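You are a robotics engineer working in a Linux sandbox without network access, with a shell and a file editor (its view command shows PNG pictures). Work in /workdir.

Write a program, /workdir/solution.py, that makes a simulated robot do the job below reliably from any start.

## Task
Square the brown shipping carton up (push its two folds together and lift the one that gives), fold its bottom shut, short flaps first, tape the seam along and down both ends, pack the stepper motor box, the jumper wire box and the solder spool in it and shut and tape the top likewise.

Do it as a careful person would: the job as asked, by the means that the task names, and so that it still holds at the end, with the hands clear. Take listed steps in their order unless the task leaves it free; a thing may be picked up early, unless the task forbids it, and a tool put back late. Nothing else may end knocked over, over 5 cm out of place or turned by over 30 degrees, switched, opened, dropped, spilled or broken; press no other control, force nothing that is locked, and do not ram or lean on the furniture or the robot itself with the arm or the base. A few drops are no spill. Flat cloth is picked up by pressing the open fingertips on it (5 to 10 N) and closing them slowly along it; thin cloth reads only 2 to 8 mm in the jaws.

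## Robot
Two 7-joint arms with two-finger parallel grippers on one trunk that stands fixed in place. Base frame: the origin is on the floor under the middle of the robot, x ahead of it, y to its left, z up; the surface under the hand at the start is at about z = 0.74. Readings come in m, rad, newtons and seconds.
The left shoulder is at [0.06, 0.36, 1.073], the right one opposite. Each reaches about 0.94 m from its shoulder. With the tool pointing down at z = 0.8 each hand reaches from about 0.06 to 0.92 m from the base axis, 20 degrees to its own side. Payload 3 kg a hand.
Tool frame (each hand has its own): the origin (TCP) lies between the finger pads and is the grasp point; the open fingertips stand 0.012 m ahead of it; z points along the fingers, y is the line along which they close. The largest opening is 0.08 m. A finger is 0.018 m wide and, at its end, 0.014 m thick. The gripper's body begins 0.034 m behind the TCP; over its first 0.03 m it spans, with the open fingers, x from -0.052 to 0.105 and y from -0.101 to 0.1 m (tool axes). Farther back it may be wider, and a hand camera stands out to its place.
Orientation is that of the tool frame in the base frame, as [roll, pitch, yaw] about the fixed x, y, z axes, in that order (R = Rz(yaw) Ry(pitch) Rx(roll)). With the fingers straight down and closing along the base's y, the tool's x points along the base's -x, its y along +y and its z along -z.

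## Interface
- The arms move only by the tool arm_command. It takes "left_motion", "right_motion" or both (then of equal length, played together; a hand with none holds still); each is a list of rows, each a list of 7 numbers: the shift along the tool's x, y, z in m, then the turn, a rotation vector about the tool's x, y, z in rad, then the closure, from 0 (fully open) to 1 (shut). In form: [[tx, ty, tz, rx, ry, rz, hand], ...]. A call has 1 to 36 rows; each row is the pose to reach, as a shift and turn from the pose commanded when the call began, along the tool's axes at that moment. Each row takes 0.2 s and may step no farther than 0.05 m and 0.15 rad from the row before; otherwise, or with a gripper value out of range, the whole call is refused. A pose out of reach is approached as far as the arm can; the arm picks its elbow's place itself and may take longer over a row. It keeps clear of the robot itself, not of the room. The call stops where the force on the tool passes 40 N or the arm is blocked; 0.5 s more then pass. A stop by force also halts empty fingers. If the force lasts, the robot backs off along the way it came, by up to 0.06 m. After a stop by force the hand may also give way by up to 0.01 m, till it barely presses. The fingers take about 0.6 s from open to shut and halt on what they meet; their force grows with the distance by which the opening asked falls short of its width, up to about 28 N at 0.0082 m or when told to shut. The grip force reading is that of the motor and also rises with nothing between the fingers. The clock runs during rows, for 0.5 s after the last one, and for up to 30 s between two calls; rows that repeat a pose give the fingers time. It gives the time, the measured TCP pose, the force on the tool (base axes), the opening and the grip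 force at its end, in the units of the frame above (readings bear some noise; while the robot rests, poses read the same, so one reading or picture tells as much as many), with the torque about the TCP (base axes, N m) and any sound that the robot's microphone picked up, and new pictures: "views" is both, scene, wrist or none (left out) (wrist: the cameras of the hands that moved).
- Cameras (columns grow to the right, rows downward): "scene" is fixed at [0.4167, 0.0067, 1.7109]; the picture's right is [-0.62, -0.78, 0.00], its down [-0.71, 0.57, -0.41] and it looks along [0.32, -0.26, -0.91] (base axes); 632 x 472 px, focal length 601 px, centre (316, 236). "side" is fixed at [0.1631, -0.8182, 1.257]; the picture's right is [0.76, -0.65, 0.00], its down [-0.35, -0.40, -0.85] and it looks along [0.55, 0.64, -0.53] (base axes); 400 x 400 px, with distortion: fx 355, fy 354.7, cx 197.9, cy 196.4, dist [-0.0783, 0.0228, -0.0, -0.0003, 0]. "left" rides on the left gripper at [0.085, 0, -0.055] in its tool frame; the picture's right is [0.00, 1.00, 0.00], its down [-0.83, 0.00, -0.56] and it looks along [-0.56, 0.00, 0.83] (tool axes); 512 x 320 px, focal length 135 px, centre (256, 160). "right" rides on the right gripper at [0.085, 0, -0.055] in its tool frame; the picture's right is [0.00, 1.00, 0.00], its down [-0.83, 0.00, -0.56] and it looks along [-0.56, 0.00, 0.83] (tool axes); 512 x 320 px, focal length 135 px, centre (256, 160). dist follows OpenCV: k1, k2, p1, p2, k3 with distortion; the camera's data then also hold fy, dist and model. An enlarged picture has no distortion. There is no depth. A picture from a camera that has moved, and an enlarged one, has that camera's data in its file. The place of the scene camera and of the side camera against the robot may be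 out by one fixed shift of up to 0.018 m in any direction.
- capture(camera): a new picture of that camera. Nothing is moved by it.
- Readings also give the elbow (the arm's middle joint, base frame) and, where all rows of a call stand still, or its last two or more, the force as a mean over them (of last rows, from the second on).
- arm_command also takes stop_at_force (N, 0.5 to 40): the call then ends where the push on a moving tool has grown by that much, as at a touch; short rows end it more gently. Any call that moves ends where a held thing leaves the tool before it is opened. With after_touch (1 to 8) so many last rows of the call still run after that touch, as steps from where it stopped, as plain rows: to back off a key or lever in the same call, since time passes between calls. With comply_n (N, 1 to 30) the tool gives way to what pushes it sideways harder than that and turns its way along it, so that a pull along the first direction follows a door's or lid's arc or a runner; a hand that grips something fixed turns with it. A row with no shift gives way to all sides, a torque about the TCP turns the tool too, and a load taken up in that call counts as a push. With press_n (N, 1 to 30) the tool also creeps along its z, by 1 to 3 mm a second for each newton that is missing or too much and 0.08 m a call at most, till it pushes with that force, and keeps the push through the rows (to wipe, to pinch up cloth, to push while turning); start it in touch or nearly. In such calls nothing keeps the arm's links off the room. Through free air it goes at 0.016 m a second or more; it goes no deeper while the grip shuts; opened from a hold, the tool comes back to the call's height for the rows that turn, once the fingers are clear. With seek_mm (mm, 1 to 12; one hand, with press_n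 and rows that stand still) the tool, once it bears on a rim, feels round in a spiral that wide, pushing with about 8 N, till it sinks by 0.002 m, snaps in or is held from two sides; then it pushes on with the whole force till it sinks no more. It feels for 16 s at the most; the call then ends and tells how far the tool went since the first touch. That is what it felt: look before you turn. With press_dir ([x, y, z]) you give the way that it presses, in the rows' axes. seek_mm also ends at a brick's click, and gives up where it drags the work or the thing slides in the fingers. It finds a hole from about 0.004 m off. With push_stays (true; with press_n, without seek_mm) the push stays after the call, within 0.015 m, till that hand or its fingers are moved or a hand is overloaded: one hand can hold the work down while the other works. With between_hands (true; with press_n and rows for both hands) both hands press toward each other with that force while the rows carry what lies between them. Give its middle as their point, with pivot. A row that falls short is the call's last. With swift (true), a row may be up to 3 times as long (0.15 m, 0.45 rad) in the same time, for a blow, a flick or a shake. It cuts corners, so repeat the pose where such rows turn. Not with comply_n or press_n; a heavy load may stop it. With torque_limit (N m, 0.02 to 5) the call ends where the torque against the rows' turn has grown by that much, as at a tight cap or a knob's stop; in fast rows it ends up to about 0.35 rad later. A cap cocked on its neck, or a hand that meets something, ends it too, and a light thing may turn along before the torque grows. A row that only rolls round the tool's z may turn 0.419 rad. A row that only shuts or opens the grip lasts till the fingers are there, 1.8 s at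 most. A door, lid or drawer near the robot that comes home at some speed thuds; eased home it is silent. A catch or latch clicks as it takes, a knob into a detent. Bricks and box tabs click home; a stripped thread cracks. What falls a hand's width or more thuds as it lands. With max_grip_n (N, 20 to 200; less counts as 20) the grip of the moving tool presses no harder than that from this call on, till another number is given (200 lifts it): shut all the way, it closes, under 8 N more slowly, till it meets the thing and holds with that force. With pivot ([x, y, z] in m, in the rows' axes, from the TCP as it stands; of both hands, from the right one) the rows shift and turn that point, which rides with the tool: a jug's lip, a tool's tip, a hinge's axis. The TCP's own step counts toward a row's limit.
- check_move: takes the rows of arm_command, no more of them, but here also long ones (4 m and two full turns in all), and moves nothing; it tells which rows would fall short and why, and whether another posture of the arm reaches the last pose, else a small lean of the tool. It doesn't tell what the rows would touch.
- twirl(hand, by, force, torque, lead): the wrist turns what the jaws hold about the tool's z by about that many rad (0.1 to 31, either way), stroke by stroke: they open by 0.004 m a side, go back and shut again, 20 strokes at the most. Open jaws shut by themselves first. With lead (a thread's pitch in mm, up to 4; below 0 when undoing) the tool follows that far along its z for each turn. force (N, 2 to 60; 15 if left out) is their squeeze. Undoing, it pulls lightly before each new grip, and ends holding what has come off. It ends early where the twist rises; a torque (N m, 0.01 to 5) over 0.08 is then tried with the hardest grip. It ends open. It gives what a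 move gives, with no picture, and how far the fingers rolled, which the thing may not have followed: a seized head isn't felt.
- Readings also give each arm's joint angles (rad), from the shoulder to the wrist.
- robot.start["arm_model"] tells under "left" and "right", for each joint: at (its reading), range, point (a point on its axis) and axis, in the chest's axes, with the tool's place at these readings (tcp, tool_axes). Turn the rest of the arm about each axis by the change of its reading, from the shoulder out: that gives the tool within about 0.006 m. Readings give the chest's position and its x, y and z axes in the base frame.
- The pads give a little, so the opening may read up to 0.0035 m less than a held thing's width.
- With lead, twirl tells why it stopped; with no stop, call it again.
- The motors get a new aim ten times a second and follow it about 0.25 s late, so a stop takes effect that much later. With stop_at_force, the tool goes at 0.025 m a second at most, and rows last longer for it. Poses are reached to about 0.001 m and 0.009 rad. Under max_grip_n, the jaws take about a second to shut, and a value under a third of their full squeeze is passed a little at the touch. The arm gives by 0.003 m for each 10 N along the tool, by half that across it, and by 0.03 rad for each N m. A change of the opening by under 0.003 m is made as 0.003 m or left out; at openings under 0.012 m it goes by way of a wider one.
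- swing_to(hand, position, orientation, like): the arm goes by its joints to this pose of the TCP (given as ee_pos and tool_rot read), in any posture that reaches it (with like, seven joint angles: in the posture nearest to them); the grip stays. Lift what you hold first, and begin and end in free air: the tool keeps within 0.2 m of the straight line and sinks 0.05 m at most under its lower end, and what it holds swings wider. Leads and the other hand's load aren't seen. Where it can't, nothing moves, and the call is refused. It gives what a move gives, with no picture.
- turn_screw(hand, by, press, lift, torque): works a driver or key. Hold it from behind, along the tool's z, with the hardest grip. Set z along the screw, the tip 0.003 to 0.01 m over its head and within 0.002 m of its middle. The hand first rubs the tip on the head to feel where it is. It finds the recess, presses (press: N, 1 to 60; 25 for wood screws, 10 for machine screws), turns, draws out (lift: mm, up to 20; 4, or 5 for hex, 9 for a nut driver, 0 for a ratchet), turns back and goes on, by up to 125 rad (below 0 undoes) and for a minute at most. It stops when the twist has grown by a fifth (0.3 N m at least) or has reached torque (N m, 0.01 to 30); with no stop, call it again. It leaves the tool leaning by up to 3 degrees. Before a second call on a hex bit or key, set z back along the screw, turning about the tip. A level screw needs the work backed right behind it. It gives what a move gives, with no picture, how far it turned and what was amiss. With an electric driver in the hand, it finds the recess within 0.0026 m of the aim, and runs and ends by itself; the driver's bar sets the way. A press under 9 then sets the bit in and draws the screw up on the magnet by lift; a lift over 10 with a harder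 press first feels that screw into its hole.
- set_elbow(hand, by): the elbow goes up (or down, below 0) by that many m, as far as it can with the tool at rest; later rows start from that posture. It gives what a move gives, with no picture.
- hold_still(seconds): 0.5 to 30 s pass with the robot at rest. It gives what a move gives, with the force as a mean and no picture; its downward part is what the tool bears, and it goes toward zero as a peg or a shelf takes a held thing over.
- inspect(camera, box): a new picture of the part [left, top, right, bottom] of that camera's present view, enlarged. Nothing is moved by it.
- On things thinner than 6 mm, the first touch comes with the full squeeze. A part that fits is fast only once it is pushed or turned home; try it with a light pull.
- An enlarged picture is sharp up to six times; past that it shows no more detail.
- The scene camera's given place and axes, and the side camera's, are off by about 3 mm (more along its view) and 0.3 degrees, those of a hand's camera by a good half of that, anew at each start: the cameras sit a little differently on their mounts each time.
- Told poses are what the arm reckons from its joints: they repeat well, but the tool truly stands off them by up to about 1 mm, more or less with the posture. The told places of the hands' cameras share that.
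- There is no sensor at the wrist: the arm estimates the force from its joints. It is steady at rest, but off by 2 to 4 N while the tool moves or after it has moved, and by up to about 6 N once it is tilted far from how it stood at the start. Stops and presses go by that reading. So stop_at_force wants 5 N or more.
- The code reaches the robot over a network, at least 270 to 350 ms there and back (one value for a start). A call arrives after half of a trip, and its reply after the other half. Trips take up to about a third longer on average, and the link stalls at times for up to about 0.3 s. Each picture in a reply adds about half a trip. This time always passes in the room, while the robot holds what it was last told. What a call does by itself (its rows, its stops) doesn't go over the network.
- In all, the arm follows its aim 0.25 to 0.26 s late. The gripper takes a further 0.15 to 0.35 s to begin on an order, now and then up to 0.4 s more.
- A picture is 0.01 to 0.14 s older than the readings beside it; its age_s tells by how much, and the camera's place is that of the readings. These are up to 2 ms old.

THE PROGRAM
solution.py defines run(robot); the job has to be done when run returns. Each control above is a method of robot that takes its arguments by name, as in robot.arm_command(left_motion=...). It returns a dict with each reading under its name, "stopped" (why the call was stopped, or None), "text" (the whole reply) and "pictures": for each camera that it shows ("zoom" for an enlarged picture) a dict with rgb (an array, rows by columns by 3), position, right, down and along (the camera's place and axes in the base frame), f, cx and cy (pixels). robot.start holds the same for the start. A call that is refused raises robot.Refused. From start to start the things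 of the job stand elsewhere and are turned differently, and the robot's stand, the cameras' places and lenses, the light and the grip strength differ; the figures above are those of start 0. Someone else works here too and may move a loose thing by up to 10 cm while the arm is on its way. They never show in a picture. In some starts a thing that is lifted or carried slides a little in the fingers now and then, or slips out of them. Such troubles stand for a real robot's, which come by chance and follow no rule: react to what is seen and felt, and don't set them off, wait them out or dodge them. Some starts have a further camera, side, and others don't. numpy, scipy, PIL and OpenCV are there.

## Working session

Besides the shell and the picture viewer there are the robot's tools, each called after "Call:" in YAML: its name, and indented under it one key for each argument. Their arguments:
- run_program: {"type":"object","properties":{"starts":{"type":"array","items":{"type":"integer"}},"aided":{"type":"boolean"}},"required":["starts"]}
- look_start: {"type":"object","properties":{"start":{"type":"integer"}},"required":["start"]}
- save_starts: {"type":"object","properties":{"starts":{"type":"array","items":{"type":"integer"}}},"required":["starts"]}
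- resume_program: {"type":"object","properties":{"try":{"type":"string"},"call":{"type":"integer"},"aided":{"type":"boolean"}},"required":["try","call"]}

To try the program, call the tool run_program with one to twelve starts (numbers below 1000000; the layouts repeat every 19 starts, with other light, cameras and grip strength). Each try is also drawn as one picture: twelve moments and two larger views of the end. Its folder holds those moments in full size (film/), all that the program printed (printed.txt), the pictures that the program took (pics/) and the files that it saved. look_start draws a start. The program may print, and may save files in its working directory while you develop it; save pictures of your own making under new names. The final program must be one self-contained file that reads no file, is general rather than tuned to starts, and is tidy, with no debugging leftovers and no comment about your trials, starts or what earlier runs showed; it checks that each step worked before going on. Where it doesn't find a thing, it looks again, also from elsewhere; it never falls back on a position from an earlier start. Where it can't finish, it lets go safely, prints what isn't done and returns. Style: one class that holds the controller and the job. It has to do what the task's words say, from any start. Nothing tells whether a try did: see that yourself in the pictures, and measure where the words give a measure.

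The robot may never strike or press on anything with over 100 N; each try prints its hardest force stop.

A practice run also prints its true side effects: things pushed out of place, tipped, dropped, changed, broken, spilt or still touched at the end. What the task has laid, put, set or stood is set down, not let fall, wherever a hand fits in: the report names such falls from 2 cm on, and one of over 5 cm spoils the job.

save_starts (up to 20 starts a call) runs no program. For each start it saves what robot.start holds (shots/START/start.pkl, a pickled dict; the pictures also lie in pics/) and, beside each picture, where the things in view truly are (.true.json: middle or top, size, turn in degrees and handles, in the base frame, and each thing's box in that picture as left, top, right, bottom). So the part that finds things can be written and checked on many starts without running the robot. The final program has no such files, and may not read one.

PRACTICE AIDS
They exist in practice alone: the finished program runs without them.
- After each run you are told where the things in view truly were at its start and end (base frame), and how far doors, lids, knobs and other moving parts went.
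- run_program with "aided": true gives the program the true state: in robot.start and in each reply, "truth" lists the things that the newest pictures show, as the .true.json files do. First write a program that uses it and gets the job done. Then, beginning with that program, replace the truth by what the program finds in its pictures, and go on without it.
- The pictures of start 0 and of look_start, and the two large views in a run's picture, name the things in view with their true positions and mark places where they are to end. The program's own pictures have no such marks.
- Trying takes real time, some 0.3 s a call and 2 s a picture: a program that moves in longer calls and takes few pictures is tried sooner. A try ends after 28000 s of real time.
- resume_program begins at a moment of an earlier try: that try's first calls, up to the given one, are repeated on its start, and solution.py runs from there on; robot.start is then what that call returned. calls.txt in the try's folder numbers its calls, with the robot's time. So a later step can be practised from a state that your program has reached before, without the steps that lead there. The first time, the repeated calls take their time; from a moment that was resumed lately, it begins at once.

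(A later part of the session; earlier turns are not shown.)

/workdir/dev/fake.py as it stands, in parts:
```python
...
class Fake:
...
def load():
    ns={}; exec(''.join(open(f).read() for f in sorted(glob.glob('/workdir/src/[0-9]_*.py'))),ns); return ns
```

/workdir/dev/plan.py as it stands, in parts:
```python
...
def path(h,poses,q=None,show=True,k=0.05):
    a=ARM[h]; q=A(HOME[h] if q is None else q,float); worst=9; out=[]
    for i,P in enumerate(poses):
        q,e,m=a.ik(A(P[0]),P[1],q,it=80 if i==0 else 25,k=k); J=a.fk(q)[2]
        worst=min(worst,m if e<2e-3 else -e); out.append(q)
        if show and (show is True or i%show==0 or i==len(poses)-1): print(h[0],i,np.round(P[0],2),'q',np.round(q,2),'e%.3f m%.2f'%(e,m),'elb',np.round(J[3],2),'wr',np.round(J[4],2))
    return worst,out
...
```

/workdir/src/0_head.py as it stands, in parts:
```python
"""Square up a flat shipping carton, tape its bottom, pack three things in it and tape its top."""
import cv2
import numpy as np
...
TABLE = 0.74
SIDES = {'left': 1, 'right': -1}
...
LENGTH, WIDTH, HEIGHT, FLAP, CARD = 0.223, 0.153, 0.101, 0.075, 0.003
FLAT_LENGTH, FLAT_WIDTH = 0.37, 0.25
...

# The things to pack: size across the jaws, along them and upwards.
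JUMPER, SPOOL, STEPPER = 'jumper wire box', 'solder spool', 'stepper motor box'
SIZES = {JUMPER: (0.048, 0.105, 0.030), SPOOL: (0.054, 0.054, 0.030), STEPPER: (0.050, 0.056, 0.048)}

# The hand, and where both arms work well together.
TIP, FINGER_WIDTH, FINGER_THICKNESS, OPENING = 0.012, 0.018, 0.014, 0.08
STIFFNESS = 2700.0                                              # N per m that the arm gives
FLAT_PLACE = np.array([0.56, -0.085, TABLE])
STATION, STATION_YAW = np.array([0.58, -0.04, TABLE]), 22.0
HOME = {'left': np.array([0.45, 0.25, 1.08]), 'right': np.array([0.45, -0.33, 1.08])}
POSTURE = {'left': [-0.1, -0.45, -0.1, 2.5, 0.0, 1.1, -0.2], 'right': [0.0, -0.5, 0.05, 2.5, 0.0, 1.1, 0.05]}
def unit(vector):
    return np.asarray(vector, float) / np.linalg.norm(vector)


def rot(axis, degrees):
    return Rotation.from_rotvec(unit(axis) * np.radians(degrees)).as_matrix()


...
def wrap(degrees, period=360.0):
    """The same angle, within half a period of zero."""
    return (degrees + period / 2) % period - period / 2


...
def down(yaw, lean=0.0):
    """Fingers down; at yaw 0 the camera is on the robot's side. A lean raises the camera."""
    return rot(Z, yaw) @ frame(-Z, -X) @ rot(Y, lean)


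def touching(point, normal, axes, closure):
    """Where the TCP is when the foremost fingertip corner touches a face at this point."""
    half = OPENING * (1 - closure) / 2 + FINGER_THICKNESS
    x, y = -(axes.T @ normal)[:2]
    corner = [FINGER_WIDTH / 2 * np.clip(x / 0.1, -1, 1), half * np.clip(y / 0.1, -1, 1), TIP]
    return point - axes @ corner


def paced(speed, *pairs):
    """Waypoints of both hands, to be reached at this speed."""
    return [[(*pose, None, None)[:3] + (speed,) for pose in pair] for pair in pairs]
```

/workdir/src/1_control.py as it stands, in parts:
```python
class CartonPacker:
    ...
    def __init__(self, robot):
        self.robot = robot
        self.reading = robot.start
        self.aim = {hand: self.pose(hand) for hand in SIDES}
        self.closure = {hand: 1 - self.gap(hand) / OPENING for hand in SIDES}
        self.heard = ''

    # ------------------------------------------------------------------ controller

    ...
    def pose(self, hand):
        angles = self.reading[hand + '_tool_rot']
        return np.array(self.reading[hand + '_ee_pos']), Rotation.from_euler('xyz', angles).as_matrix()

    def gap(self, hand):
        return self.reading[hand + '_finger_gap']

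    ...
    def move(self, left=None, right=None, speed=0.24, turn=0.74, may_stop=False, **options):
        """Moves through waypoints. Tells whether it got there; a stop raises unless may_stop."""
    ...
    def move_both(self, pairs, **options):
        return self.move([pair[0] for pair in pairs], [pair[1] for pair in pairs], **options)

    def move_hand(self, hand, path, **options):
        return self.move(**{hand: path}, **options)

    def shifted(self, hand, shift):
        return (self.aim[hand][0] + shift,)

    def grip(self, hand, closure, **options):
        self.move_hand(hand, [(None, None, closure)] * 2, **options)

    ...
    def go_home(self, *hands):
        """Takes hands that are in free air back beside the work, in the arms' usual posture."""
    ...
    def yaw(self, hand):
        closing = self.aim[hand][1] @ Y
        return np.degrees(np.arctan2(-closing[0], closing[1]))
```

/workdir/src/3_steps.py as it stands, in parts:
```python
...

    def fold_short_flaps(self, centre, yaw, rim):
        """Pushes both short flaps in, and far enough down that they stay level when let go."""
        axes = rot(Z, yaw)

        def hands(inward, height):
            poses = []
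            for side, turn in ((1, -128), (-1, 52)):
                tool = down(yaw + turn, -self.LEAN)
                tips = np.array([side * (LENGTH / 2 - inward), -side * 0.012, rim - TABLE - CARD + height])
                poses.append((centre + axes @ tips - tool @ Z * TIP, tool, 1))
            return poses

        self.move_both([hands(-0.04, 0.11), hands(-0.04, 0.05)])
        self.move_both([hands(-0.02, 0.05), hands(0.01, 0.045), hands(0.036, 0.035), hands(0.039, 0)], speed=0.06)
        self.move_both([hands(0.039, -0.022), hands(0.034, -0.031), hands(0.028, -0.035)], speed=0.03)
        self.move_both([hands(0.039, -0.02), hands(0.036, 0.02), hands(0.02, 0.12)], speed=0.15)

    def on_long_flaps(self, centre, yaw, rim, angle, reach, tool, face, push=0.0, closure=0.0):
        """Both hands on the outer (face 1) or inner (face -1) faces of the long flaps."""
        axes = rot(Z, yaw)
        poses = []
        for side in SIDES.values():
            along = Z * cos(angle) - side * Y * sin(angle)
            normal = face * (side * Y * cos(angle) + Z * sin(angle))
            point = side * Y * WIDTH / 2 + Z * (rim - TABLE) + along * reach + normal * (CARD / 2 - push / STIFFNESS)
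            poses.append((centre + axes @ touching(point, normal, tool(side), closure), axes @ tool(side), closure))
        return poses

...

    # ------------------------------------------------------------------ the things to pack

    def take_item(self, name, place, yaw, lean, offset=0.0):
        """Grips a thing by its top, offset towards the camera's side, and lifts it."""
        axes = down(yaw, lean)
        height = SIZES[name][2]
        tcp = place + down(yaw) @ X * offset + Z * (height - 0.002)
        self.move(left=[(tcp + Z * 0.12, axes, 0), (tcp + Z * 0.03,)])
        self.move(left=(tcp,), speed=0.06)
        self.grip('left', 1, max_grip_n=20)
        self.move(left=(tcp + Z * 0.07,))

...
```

View /workdir/tmp/g.png

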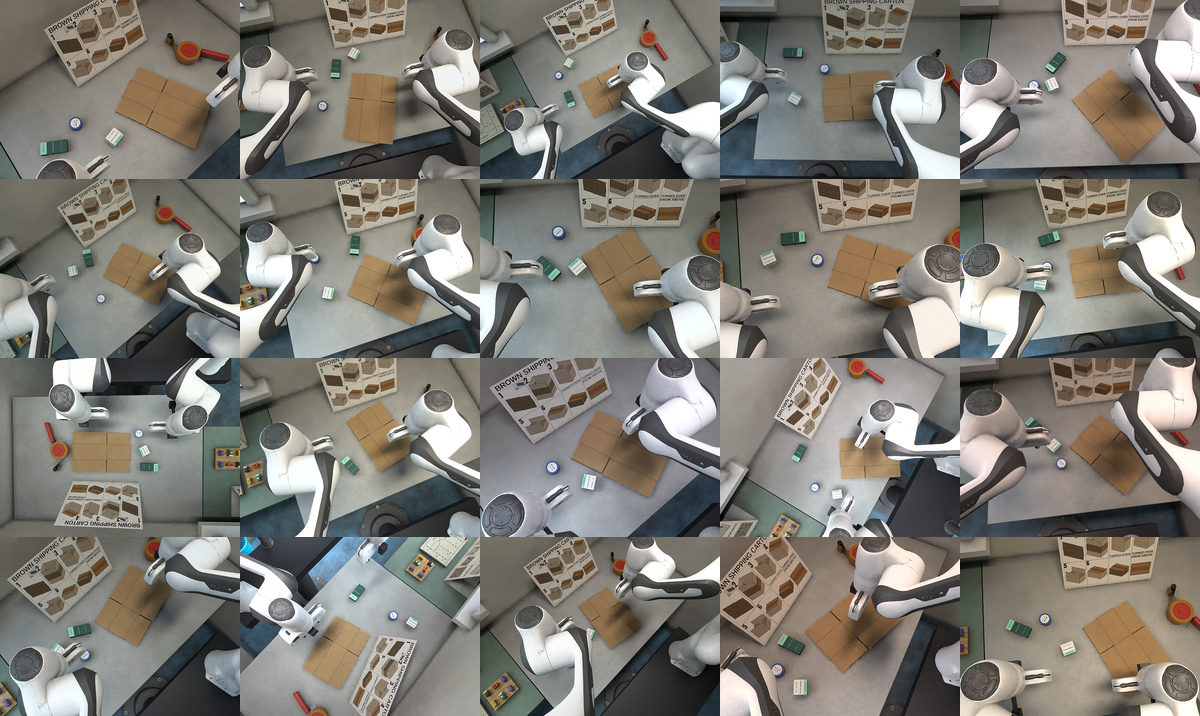

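```bash
cd /workdir && python3 - <<'P'
s=open('src/0_head.py').read()
s=s.replace('''
# The hand, and where''','''# They are stacked in the carton's middle, the only part that a hand can reach down into:
# place across the carton, height of what they stand on, lean of the hand.
STACK = {JUMPER: (0.008, 0.0035, 25), SPOOL: (0.034, 0.0335, 27), STEPPER: (-0.027, 0.0335, 4)}
GRIP_DEPTH = 0.006

# The hand, and where''')
s=s.replace('''STIFFNESS =''','''HAND = np.array([(0, side * y, z, radius) for side in (1, -1) for y, z, radius in (     # as balls, in its own axes
    (0.047, 0.004, 0.01), (0.053, -0.016, 0.013), (0.088, -0.048, 0.015),
    (0.075, -0.062, 0.029), (0.045, -0.062, 0.029), (0.015, -0.062, 0.029))]
    + [(-0.038, 0, -0.06, 0.016), (0.087, 0.02, -0.055, 0.022), (0.087, -0.02, -0.055, 0.022)]
    + [(0, 0, z, 0.05) for z in (-0.12, -0.16, -0.2, -0.24)])
SHOULDER, ARM, WRIST, WRIST_OFFSET = np.array([0.06, 0.36, 1.073]), 0.719, 0.207, 0.088
STIFFNESS =''')
s=s.replace('''def paced(''','''def spare_reach(hand, tcp, axes):
    """By how much the arm could stretch further than it has to for this pose."""
    wrist = tcp - axes[:, 2] * WRIST - SHOULDER * [1, SIDES[hand], 1]
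    axial = wrist @ axes[:, 2]
    return ARM - np.hypot(np.linalg.norm(wrist - axial * axes[:, 2], axis=-1) - WRIST_OFFSET, axial)


def hand_yaw(hand, yaw):
    """The same yaw, counted within the range over which this wrist turns."""
    middle = -70 * SIDES[hand]
    return middle + wrap(yaw - middle)


def distance(points, box):
    """From points to a box that stands on the table: (place, yaw, (length, width, height))."""
    place, yaw, size = box
    outside = abs((points - place) @ rot(Z, yaw)) - np.array(size) * [0.5, 0.5, 1]
    return np.linalg.norm(np.maximum(outside, 0), axis=-1) + np.minimum(outside.max(axis=-1), 0)


def hand_clearance(tcp, axes, boxes):
    balls = np.asarray(tcp)[..., None, :] + HAND[:, :3] @ axes.T
    return np.min([distance(balls, box) - HAND[:, 3] for box in boxes], axis=(0, -1))


def paced(''')
s=s.replace("SIZES = {JUMPER: (0.048, 0.105, 0.030), SPOOL: (0.054, 0.054, 0.030), STEPPER: (0.050, 0.056, 0.048)}",
"SIZES = {JUMPER: (0.105, 0.048, 0.030), SPOOL: (0.054, 0.054, 0.030), STEPPER: (0.050, 0.056, 0.048)}\nSYMMETRY = {JUMPER: 180, SPOOL: 15, STEPPER: 90}")
s=s.replace("size across the jaws, along them and upwards","size along the jaws, between them and upwards; the turn that leaves them alike")
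s=s.replace('''    return Rotation.from_rotvec(unit(axis) * np.radians(degrees)).as_matrix()''','''    return cv2.Rodrigues(unit(axis) * np.radians(degrees))[0]''')
open('src/0_head.py','w').write(s)

s=open('src/1_control.py').read()
s=s.replace("return np.degrees(np.arctan2(-closing[0], closing[1]))","return hand_yaw(hand, np.degrees(np.arctan2(-closing[0], closing[1])))")
s+='''
    def turning(self, hand, position, yaw, lean=0.0):
        """Waypoints to a pose with the fingers down, turning the way that the wrist allows."""
        start, first, last = self.aim[hand][0], self.yaw(hand), hand_yaw(hand, yaw)
        parts = np.linspace(0, 1, 2 + int(abs(last - first) / 120))[1:]
        return [(start + (position - start) * part, down(first + (last - first) * part, lean * part)) for part in parts]
'''
open('src/1_control.py','w').write(s)

s=open('src/3_steps.py').read()
s=s[:s.index("    def take_item")]+'''    def grasps(self, name, place, yaw, boxes, leans=(0, 15, 25, 35), rolls=(0, -12, 12), hands=tuple(SIDES)):
        """The ways to grip a thing at a place, the best first: (merit, hand, yaw, lean, roll)."""
        tcp = place + Z * (SIZES[name][2] - GRIP_DEPTH)
        found = []
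        for hand, turn, lean, roll in product(hands, range(0, 360, SYMMETRY[name]), leans, rolls):
            axes = down(yaw + turn, lean) @ rot(X, roll)
            reach, room = spare_reach(hand, tcp, axes), hand_clearance(tcp, axes, boxes)
            if reach > 0.006 and room > 0.001 and abs(wrap(yaw + turn + 70 * SIDES[hand])) < 150:
                balls = tcp + HAND[:, :3] @ axes.T
                behind = max(0, np.max(balls[:, 0] + HAND[:, 3] - (balls[:, 2] - TABLE) / 2) - TABLE_BACK)
                effort = abs(wrap(yaw + turn + 45 * SIDES[hand])) / 30000 + lean / 5000 + abs(roll) / 600
                found.append((min(reach, 0.03) + min(room, 0.015) * 2 - behind / 2 - effort, hand, yaw + turn, lean, roll))
        return sorted(found, reverse=True)

    def other_things(self, name):
        return [(*self.items[other], SIZES[other]) for other in self.items if other != name]

    def in_the_way(self, name, place, yaw):
        """Whether a thing lies where the carton is turned about or the hands work on it."""
        box = place, yaw, SIZES[name]
        strip = np.array([(x, y, TABLE) for x in np.arange(0.36, 0.69, 0.02) for y in np.arange(-0.5, 0.5, 0.02)])
        return distance(FLAT_PLACE, box) < np.hypot(FLAT_LENGTH, FLAT_WIDTH) / 2 + 0.008 or distance(strip, box).min() < 0.008

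    def spots(self, name, carton, hand, turn, lean, roll):
        """Free places, the best first, where this grasp can set a thing down and it can be taken for packing."""
        places = np.array([(x, y, TABLE) for x in np.arange(0.5, 0.87, 0.01) for y in np.arange(-0.2, 0.215, 0.01)])
        places = places[(places[:, 0] < 0.775) | (places[:, 1] > 0.175)]
        tcp, others = places + Z * (SIZES[name][2] - GRIP_DEPTH), self.other_things(name)
        strip = np.array([0.52, 0, TABLE]), 0, (0.32, 1, 0.1)
        found = []
        for yaw in range(-210, 211, 15):
            if abs(yaw + 70 * SIDES[hand]) > 145:
                continue
            outline = places[:, None] + np.array(list(product((-0.5, 0, 0.5), (-0.5, 0, 0.5), [0]))) * SIZES[name] @ rot(Z, -yaw)
            room = np.min([distance(outline, box) for box in others + [carton]], axis=(0, 2))
            setting, taking = down(yaw, lean) @ rot(X, roll), down(yaw, STACK[name][2])
            fits = (room > 0.012) & (spare_reach(hand, tcp, setting) > 0.012) & (hand_clearance(tcp, setting, others + [carton]) > 0.004)
            aside = np.minimum(np.linalg.norm(outline - FLAT_PLACE, axis=-1) - 0.224, distance(outline, strip)).min(axis=1)
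            later = np.minimum(spare_reach('left', tcp, taking) - 0.012, hand_clearance(tcp, taking, others + [OPEN_CARTON]) - 0.006)
            found.append((fits, aside, later, room, yaw))
        return places, found

    LEAN = 10
'''
open('tmp/draft.py','w').write(s)
P
sed -i 's/^import cv2/from itertools import product\n\nimport cv2/' src/0_head.py
cat > tmp/p1.py <<'P'
import sys,json,glob; sys.path.insert(0,'/workdir/dev')
import numpy as np
exec(open('src/0_head.py').read())
def layout(s):
    T={}
    for f in sorted(glob.glob(f'shots/{s}/pics/*.true.json')):
        for t in json.load(open(f))['things']: T[t['name']]=t
    it={n:(np.array([*T[n]['centre'][:2],TABLE]),T[n]['yaw']-90) for n in SIZES}
    b=T['brown shipping carton back wall']; u=np.cross(b['axis'],Z); c=np.array(b['pivot'])+.185*u; c[2]=TABLE
    return it,(c,np.degrees(np.arctan2(u[1],u[0]))),T
if __name__=='__main__':
  for s in range(19):
    it,flat,T=layout(s)
    if s==0: print({n:T[n]['size'] for n in SIZES})
    o=f'{s:2d}'
    for n,(p,y) in it.items():
        boxes=[(*it[m],SIZES[m]) for m in it if m!=n]+[(*flat,(.37,.25,.013))]
        tcp=p+Z*(SIZES[n][2]-GRIP_DEPTH); best={}
        for h,t,l,r in product(SIDES,range(0,360,SYMMETRY[n]),(0,15,25,35),(0,-12,12)):
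            if abs(wrap(y+t+70*SIDES[h]))>150: continue
            ax=down(y+t,l)@rot(X,r); a,b=spare_reach(h,tcp,ax),hand_clearance(tcp,ax,boxes)
            k=(h[0],r!=0); v=(min(a/2,b),a,b,l)
            if v>best.get(k,(-9,)): best[k]=v
        o+=f' | {n[:2]} '+' '.join(f"{k[0]}{'*' if k[1] else ''}{v[1]*1000:.0f}/{v[2]*1000:.0f}" for k,v in best.items() if k==('l',False) or best[('l',False)][0]<.008)
    print(o)
P
python3 tmp/p1.py
```

```text
{'jumper wire box': [0.048, 0.105, 0.03], 'solder spool': [0.054, 0.054, 0.03], 'stepper motor box': [0.056, 0.05, 0.048]}
 0 | ju l94/52 | so l62/36 | st l139/55
 1 | ju l80/39 | so l295/88 | st l-20/43 l*17/39 r92/48 r*112/52
 2 | ju l168/28 | so l81/47 | st l-18/21 l*7/18 r26/21 r*26/18
 3 | ju l12/125 l*47/114 r-87/76 r*-56/67 | so l54/25 | st l238/105
 4 | ju l65/36 | so l172/35 | st l89/22
 5 | ju l25/4 l*34/12 r44/23 r*69/31 | so l204/92 | st l78/20
 6 | ju l43/26 | so l153/90 | st l256/87
 7 | ju l128/46 | so l53/42 | st l96/28
 8 | ju l-7/26 l*28/14 r-76/52 r*-44/41 | so l78/37 | st l107/61
 9 | ju l87/39 | so l140/41 | st l365/58
10 | ju l61/9 | so l164/25 | st l159/38
11 | ju l251/30 | so l120/64 | st l221/43
12 | ju l202/88 | so l85/36 | st l105/41
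13 | ju l-51/125 l*-17/114 r-112/125 r*-78/114 | so l170/65 | st l288/55
14 | ju l95/55 | so l223/45 | st l141/46
15 | ju l120/28 | so l300/61 | st l191/45
16 | ju l251/132 | so l97/53 | st l2/29 l*7/34 r-135/29 r*-126/25
17 | ju l139/74 | so l379/123 | st l59/29
18 | ju l59/23 | so l125/37 | st l194/59
```

```bash
cd /workdir && rm tmp/draft.py && python3 - <<'P'
s=open('src/3_steps.py').read()
s=s[:s.index("    # ------------------------------------------------------------------ the things to pack")].rstrip()+'\n'
a=s.index("    def fold_short_flaps"); e=s.index("    def on_long_flaps")
s=s[:a]+'''    def fold_short_flaps(self, centre, yaw, rim):
        """Pushes both short flaps in, and so far down that they stay level when let go."""
        axes = rot(Z, yaw)

        def hands(inward, height, lean=8):
            poses = []
            for side in SIDES.values():
                tool = down(yaw + 90 + side * 90, -lean)
                tips = np.array([side * (LENGTH / 2 - inward), 0, rim - TABLE - CARD + height])
                poses.append((centre + axes @ tips - tool @ Z * TIP, tool, 0.9))
            return poses

        self.move(**{hand: self.turning(hand, pose[0], yaw + 90 + SIDES[hand] * 90, -8)
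                     for hand, pose in zip(SIDES, hands(-0.04, 0.14))})
        self.move_both([hands(-0.04, 0.05)])
        self.move_both([hands(-0.02, 0.05), hands(0.01, 0.045), hands(0.036, 0.035), hands(0.039, 0)], speed=0.06)
        self.move_both([hands(0.039, -0.02, 3), hands(0.032, -0.034, 0), hands(0.019, -0.036, 0)], speed=0.03)
        self.move_both([hands(0.034, -0.03, 0), hands(0.039, -0.015), hands(0.036, 0.02), hands(0.02, 0.12)], speed=0.12)

'''+s[e:]
open('src/3_steps.py','w').write(s)
s=open('src/0_head.py').read()
s=s.replace("HOME = {","OPEN_CARTON = STATION, STATION_YAW, (0.23, 0.28, 0.175)\nBACKDROP_X, BACKDROP_Y = 0.8, 0.15                              # the instruction card leans beyond this corner\nHOME = {")
open('src/0_head.py','w').write(s)
P
cat > src/4_items.py <<'P'

    # ------------------------------------------------------------------ the things to pack

    def things_besides(self, name):
        return [(*self.items[other], SIZES[other]) for other in self.items if other != name]

    @staticmethod
    def ease(hand, tcp, yaw, lean, boxes):
        """How much room the hand has in this pose, up to a comfortable amount; negative if it has none."""
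        axes = down(yaw, lean)
        balls = tcp[..., None, :] + HAND[:, :3] @ axes.T
        depth = np.where(balls[..., 1] - HAND[:, 3] < BACKDROP_Y, balls[..., 0] + HAND[:, 3] - (balls[..., 2] - TABLE) / 2, 0)
        free_to = np.maximum(BACKDROP_X, np.where(tcp[..., 1] < BACKDROP_Y + 0.02, tcp[..., 0] + 0.045, 0))
        wrist = (150 - abs(wrap(yaw + 70 * SIDES[hand]))) / 1000
        return np.minimum.reduce([spare_reach(hand, tcp, axes) - 0.008, 2 * hand_clearance(tcp, axes, boxes) - 0.004,
                                  free_to - depth.max(axis=-1), np.full_like(free_to, min(wrist, 0.025))])

    def best_grasp(self, name, boxes, leans):
        """The left hand's easiest (yaw, lean) on a thing, or None."""
        place, yaw = self.items[name]
        merit, *grasp = max((self.ease('left', place + grip_height(name), yaw + turn, lean, boxes)
                             - abs(wrap(yaw + turn + 60)) / 1e5 - lean / 1e4 + 0.003 * (lean == STACK[name][2]), yaw + turn, lean)
                            for turn, lean in product(range(0, 360, SYMMETRY[name]), leans))
        return grasp if self.ease('left', place + grip_height(name), *grasp, boxes) > 0 else None

    def room_aside(self, name, places, yaw):
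        """How far a thing at these places is from where the carton is turned about and worked on."""
        points = outline(places, yaw, SIZES[name])
        lanes = [(np.array([0.52, 0, TABLE]), 0, (0.33, 1, 0.1)), *self.flat_lane]
        turning = np.linalg.norm(points - FLAT_PLACE, axis=-1) - np.hypot(FLAT_LENGTH, FLAT_WIDTH) / 2
        return np.min([turning] + [distance(points, lane) for lane in lanes], axis=(0, -1))

    def best_spot(self, name, boxes, lean, aside):
        """A free (place, yaw) where a thing can be set down with this lean and be taken up for packing."""
        places = np.array([(x, y, TABLE) for x in np.arange(0.5, 0.88, 0.01) for y in np.arange(-0.1, 0.22, 0.01)
                           if x < BACKDROP_X - 0.025 or y > BACKDROP_Y + 0.03])
        tcp, best = places + grip_height(name), (-np.inf, None, None)
        for yaw in range(-210, 61, 15):
            room = np.min([distance(outline(places, yaw, SIZES[name]), box) for box in boxes], axis=(0, -1))
            ease = np.minimum.reduce([self.ease('left', tcp, yaw, lean, boxes), room - 0.008,
                                      self.ease('left', tcp, yaw, STACK[name][2], self.things_besides(name) + [OPEN_CARTON])])
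            if aside:
                ease = np.minimum(ease, self.room_aside(name, places, yaw) - 0.006)
            merit = np.where(ease > 0, np.minimum(ease, 0.012) + (places[:, 1] + aside * places[:, 0]) / 20, -np.inf)
            best = max(best, (merit.max(), merit.argmax(), yaw), key=lambda spot: spot[0])
        return None if best[1] is None else (places[best[1]], best[2])

    def slide_nearer(self, name, boxes):
        """Draws a thing that can't be gripped where it lies to an easier place, under one hand's fingertips."""
        place, yaw = self.items[name]
        shifts = np.array([rot(Z, way) @ X * length for way in range(0, 360, 15) for length in (0.04, 0.07, 0.1)])
        shifts = shifts[(place + shifts)[:, 1] < max(place[1], 0.21) + 0.001]
        tracks = place + shifts[:, None] * np.array([0.25, 0.5, 0.75, 1])[:, None]
        room = np.min([distance(outline(tracks, yaw, SIZES[name]), box) for box in boxes], axis=(0, 2, 3))
        gain = np.max([self.ease('left', place + shifts + grip_height(name), yaw + turn, lean, boxes)
                       for turn, lean in product(range(0, 360, SYMMETRY[name]), (0, 25))], axis=0)
        shift = shifts[np.argmax(np.minimum(room, 0.005) * 20 + gain - np.linalg.norm(shifts, axis=1) / 50)]
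        point = place + unit(shift) * 0.012 + Z * SIZES[name][2]
        ease, hand, turn, lean = max(
            (self.ease(hand, point + Z * TIP + np.outer([0, 1], shift), turn, lean, boxes).min() - lean / 1e4, hand, turn, lean)
            for hand, turn, lean in product(SIDES, range(0, 360, 15), (0, 20, 35)))
        if ease < -0.012:
            raise RuntimeError(f'the {name} is out of reach')
        press = touching(point, Z, down(turn, lean), 0.85) - Z * 0.003
        self.move_hand(hand, self.turning(hand, press + Z * 0.2, turn, lean) + [(press + Z * 0.06, None, 0.85)])
        self.move_hand(hand, [(press + Z * 0.012, None, None, 0.07), (press, None, None, 0.015),
                              (press + shift, None, None, 0.05), (press + shift + Z * 0.2,)])
        self.go_home(hand)

    def take_item(self, name, yaw, lean, offset=0.0):
        """Grips a thing, offset towards the camera's side, and lifts it a little. Tells whether it holds it."""
        tcp = self.items[name][0] + grip_height(name) + down(yaw) @ X * offset
        self.move(left=[(tcp + Z * 0.03, down(yaw, lean), 0), (tcp, None, None, 0.06)])
        self.grip('left', 1, max_grip_n=20)
        return self.gap('left') > 0.04 and self.carry([(tcp + Z * 0.02, None, None, 0.05)])

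    def carry(self, path):
        """Moves the left hand. Tells whether the thing is still in it."""
        return self.move(left=path, may_stop=True) and self.gap('left') > 0.04

    def set_down(self, tcp):
        """Lowers the thing in the left hand until it stands, and lets go of it."""
        self.move(left=(tcp - Z * 0.003,), speed=0.02, stop_at_force=6, may_stop=True)
        self.grip('left', 0)
        self.move(left=[self.shifted('left', Z * 0.03) + (None, None, 0.08), (np.r_[tcp[:2], CARRY_HEIGHT],)])

    def shift_item(self, name, grasp, spot, boxes):
        """Carries a thing to a spot, no higher than it has to."""
        if not self.take_item(name, *grasp):
            return
        start, end = self.items[name][0], spot[0]
        track = np.linspace(start, end, 30)
        in_line = [box[2][2] for box in boxes if distance(track, box).min() < 0.1]
        lift = grip_height(name) + Z * (max(in_line, default=0) + 0.018)
        if self.carry([(start + lift,)]) and self.carry(self.turning('left', end + lift, spot[1], grasp[1], grasp[1])
                                                        + [(end + grip_height(name) + Z * 0.012, None, None, 0.1)]):
            self.set_down(end + grip_height(name))
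            self.items[name] = spot

    def lower_into(self, name, centre, yaw):
        """Carries the thing in the left hand into the carton. Tells whether it got there."""
        across, floor, lean = STACK[name]
        tcp = centre + rot(Z, yaw) @ Y * across + Z * floor + grip_height(name)
        if not (self.carry([(np.r_[self.aim['left'][0][:2], CARRY_HEIGHT],)])
                and self.carry(self.turning('left', np.r_[tcp[:2], CARRY_HEIGHT], yaw - 90, lean, lean))
                and self.carry([(tcp + Z * 0.07, None, None, 0.15), (tcp + Z * 0.025, None, None, 0.04)])):
            return False
        self.set_down(tcp)
        return True
P
python3 - <<'P'
s=open('/workdir/src/0_head.py').read()
s=s.replace("GRIP_DEPTH = 0.006","GRIP_DEPTH, CARRY_HEIGHT = 0.006, TABLE + 0.245")
s=s.replace('''def hand_clearance(''','''def outline(places, yaw, size):
    """Points on the footprint of a thing at each of these places."""
    return places[..., None, :] + np.array(list(product((-0.5, 0, 0.5), (-0.5, 0, 0.5), [0]))) * size @ rot(Z, -yaw)


def grip_height(name):
    return Z * (SIZES[name][2] - GRIP_DEPTH)


def hand_clearance(''')
open('/workdir/src/0_head.py','w').write(s)
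s=open('/workdir/src/1_control.py').read()
s=s.replace("yaw, lean=0.0):","yaw, lean=0.0, first_lean=0.0):").replace("""        return [(start + (position - start) * part, down(first + (last - first) * part, lean * part)) for part in parts]""",
"""        return [(start + (position - start) * part, down(first + (last - first) * part, first_lean + (lean - first_lean) * part))
                for part in parts]""").replace("/ 120))","/ 60))")
s=s.replace("        self.heard = ''\n","        self.heard = ''\n        self.items, self.flat_lane = {}, []\n")
open('/workdir/src/1_control.py','w').write(s)
P
cat > tmp/p2.py <<'P'
import sys,time; sys.path.insert(0,'/workdir/dev'); sys.path.insert(0,'/workdir/tmp')
from fake import *
ns=load(); globals().update({k:v for k,v in ns.items() if k[0]!='_'})
from p1 import layout
class B(CartonPacker):
    def slide_nearer(s,name,boxes):
        P=[]; mh=s.move_hand
        s.move_hand=lambda h,p,**k:(P.append((h,p)),mh(h,p,**k)); super().slide_nearer(name,boxes); del s.move_hand
        d=P[1][1][2][0]-P[1][1][1][0]; s.items[name]=(s.items[name][0]+d,s.items[name][1]); s.o+=f' slide{P[0][0][0]}{np.round(d[:2],2)}'
for s in eval(sys.argv[1]):
    it,flat,T=layout(s); r=Fake(ns); b=B(r); b.items=it; b.o=f'{s:2d}'; t0=time.time()
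    F=(*flat,(.37,.25,.013)); b.flat_lane=[(p,flat[1],F[2]) for p in np.linspace(flat[0],FLAT_PLACE,5)]
    def ready(n,carton,aside):
        for k in range(4):
            boxes=b.things_besides(n)+[carton]
            g=b.best_grasp(n,b.things_besides(n)+[OPEN_CARTON],[STACK[n][2]])
            if (b.room_aside(n,*b.items[n])>0.003 if aside else g): return g
            g=b.best_grasp(n,boxes,(0,STACK[n][2],15,25,35))
            if not g: b.slide_nearer(n,boxes); continue
            sp=b.best_spot(n,boxes,g[1],aside)
            if not sp: b.o+=' NOSPOT'; return
            b.move(left=b.turning('left',np.r_[b.items[n][0][:2],CARRY_HEIGHT],*g)); b.shift_item(n,g,sp,boxes); b.go_home('left')
            b.o+=f' {np.round(sp[0][:2],2)}{sp[1]}/{g[1]}'
        b.o+=' FAIL'
    for n in(JUMPER,STEPPER,SPOOL): b.o+=' |'+n[:2]; ready(n,F,True)
    b.o+=' || '
    for n in STACK:
        b.o+=' '+n[:2]; g=ready(n,OPEN_CARTON,False)
        if g: b.move(left=b.turning('left',np.r_[b.items[n][0][:2],CARRY_HEIGHT],*g)); b.take_item(n,*g); b.lower_into(n,STATION,22); b.go_home('left')
        del b.items[n]
    print(b.o,f'm{r.m["left"][0]:.2f} j{r.m["left"][1]}')
P
(python3 tmp/p2.py "range(0,5)" > tmp/o1 & python3 tmp/p2.py "range(5,10)" >tmp/o2 & python3 tmp/p2.py "range(10,15)" > tmp/o3 & python3 tmp/p2.py "range(15,19)" > tmp/o4; wait) 2>&1 | tail; cat tmp/o[1-4]; nproc
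```

```text
ValueError: operands could not be broadcast together with shapes (926,) (3,) 
  File "/workdir/tmp/p2.py", line 25, in <module>
    for n in(JUMPER,STEPPER,SPOOL): b.o+=' |'+n[:2]; ready(n,F,True)
                                                     ~~~~~^^^^^^^^^^
  File "/workdir/tmp/p2.py", line 20, in ready
    sp=b.best_spot(n,boxes,g[1],aside)
  File "<string>", line 484, in best_spot
  File "<string>", line 459, in ease
  File "<string>", line 95, in spare_reach
ValueError: operands could not be broadcast together with shapes (926,) (3,) 
2
```

```bash
cd /workdir && sed -i 's/wrist - axial \* axes\[:, 2\]/wrist - np.multiply.outer(axial, axes[:, 2])/' src/0_head.py; export OMP_NUM_THREADS=1 OPENBLAS_NUM_THREADS=1; time (python3 tmp/p2.py "range(0,10)" > tmp/o1 & python3 tmp/p2.py "range(10,19)" >tmp/o2 ; wait) 2>&1 | tail; cat tmp/o[1-2]
```

```text
    b.o+=' '+n[:2]; g=ready(n,OPEN_CARTON,False)
                      ~~~~~^^^^^^^^^^^^^^^^^^^^^
  File "/workdir/tmp/p2.py", line 19, in ready
    if not g: b.slide_nearer(n,boxes); continue
              ~~~~~~~~~~~~~~^^^^^^^^^
  File "/workdir/tmp/p2.py", line 8, in slide_nearer
    s.move_hand=lambda h,p,**k:(P.append((h,p)),mh(h,p,**k)); super().slide_nearer(name,boxes); del s.move_hand
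                                                              ~~~~~~~~~~~~~~~~~~~~^^^^^^^^^^^^
  File "<string>", line 507, in slide_nearer
RuntimeError: the jumper wire box is out of reach
 0 |ju [0.81 0.21]-195/25 |st [0.76 0.14]-135/4 |so [0.72 0.21]-180/27 ||  ju slidel[ 0.05 -0.05] so st m0.48 j2
 1 |ju [0.8  0.21]-90/0 |st slider[-0.02  0.07] [0.73 0.21]-180/15 |so [0.77 0.09]-210/27 ||  ju slidel[0.04 0.  ] slidel[-0.02 -0.03] slidel[0.02 0.03] slidel[-0.02 -0.03] FAIL so st m0.39 j4
 2 |ju [0.81 0.21]-195/25 |st |so ||  ju so st slidel[-0.03  0.1 ] [0.5  0.21]-195/25 m0.26 j4
 3 |ju |st [0.83 0.21]-105/4 |so [0.74 0.21]-195/27 ||  ju slidel[-0.07  0.  ] slidel[-0.04  0.01] slidel[ 0.04 -0.01] slidel[-0.04  0.01] FAIL so st m0.50 j2
 4 |ju [0.8  0.21]-90/0 |st [0.73 0.21]-180/4 |so [0.77 0.09]-210/27 ||  ju slidel[0.04 0.  ] slidel[-0.02 -0.03] slidel[0.02 0.03] slidel[-0.02 -0.03] FAIL so st m0.39 j4
 5 |ju [0.81 0.21]-195/25 |st [0.76 0.14]-135/0 |so [0.72 0.21]-180/27 ||  ju slidel[ 0.05 -0.05] so st m0.41 j2
 6 |ju [0.81 0.21]-195/25 |st [0.72 0.21]-180/4 |so ||  ju [0.5  0.21]-195/15 so st m0.36 j4
 7 |ju [0.79 0.21]60/25 |st [0.74 0.12]-120/4 |so ||  ju so st m-0.01 j4
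10 |ju [0.8  0.21]-90/0 |st [0.73 0.21]-180/4 |so [0.77 0.09]-210/27 ||  ju slidel[0.04 0.  ] slidel[-0.02 -0.03] slidel[0.02 0.03] slidel[-0.02 -0.03] FAIL so st m0.39 j4
real	0m18.255s
user	0m21.436s
sys	0m0.340s
```

```bash
cd /workdir; ls src dev tmp | head -100; wc -l src/*.py
```

```text
dev:
build.sh
e1.py
e10.py
e11.py
e12.py
e13.py
e2.py
e3.py
e4.py
e5.py
e6.py
e7.py
e8.py
e9.py
fake.py
kin.py
last.sh
lib.py
mk.sh
plan.py
steps.py
tail.py
vis.py
x1.py
x10.py
x2.py
x3.py
x4.py
x5.py
x6.py
x7.py
x8.py
x9.py

src:
0_head.py
1_control.py
3_steps.py
4_items.py

tmp:
a.py
f1.py
f2.py
g.png
g0.png
g1.png
g2.png
g3.png
h1.py
lay.py
log.txt
mont.py
o1
o2
o3
o4
p1.py
p2.py
tab.py
  127 src/0_head.py
  117 src/1_control.py
  200 src/3_steps.py
  109 src/4_items.py
  553 total
```

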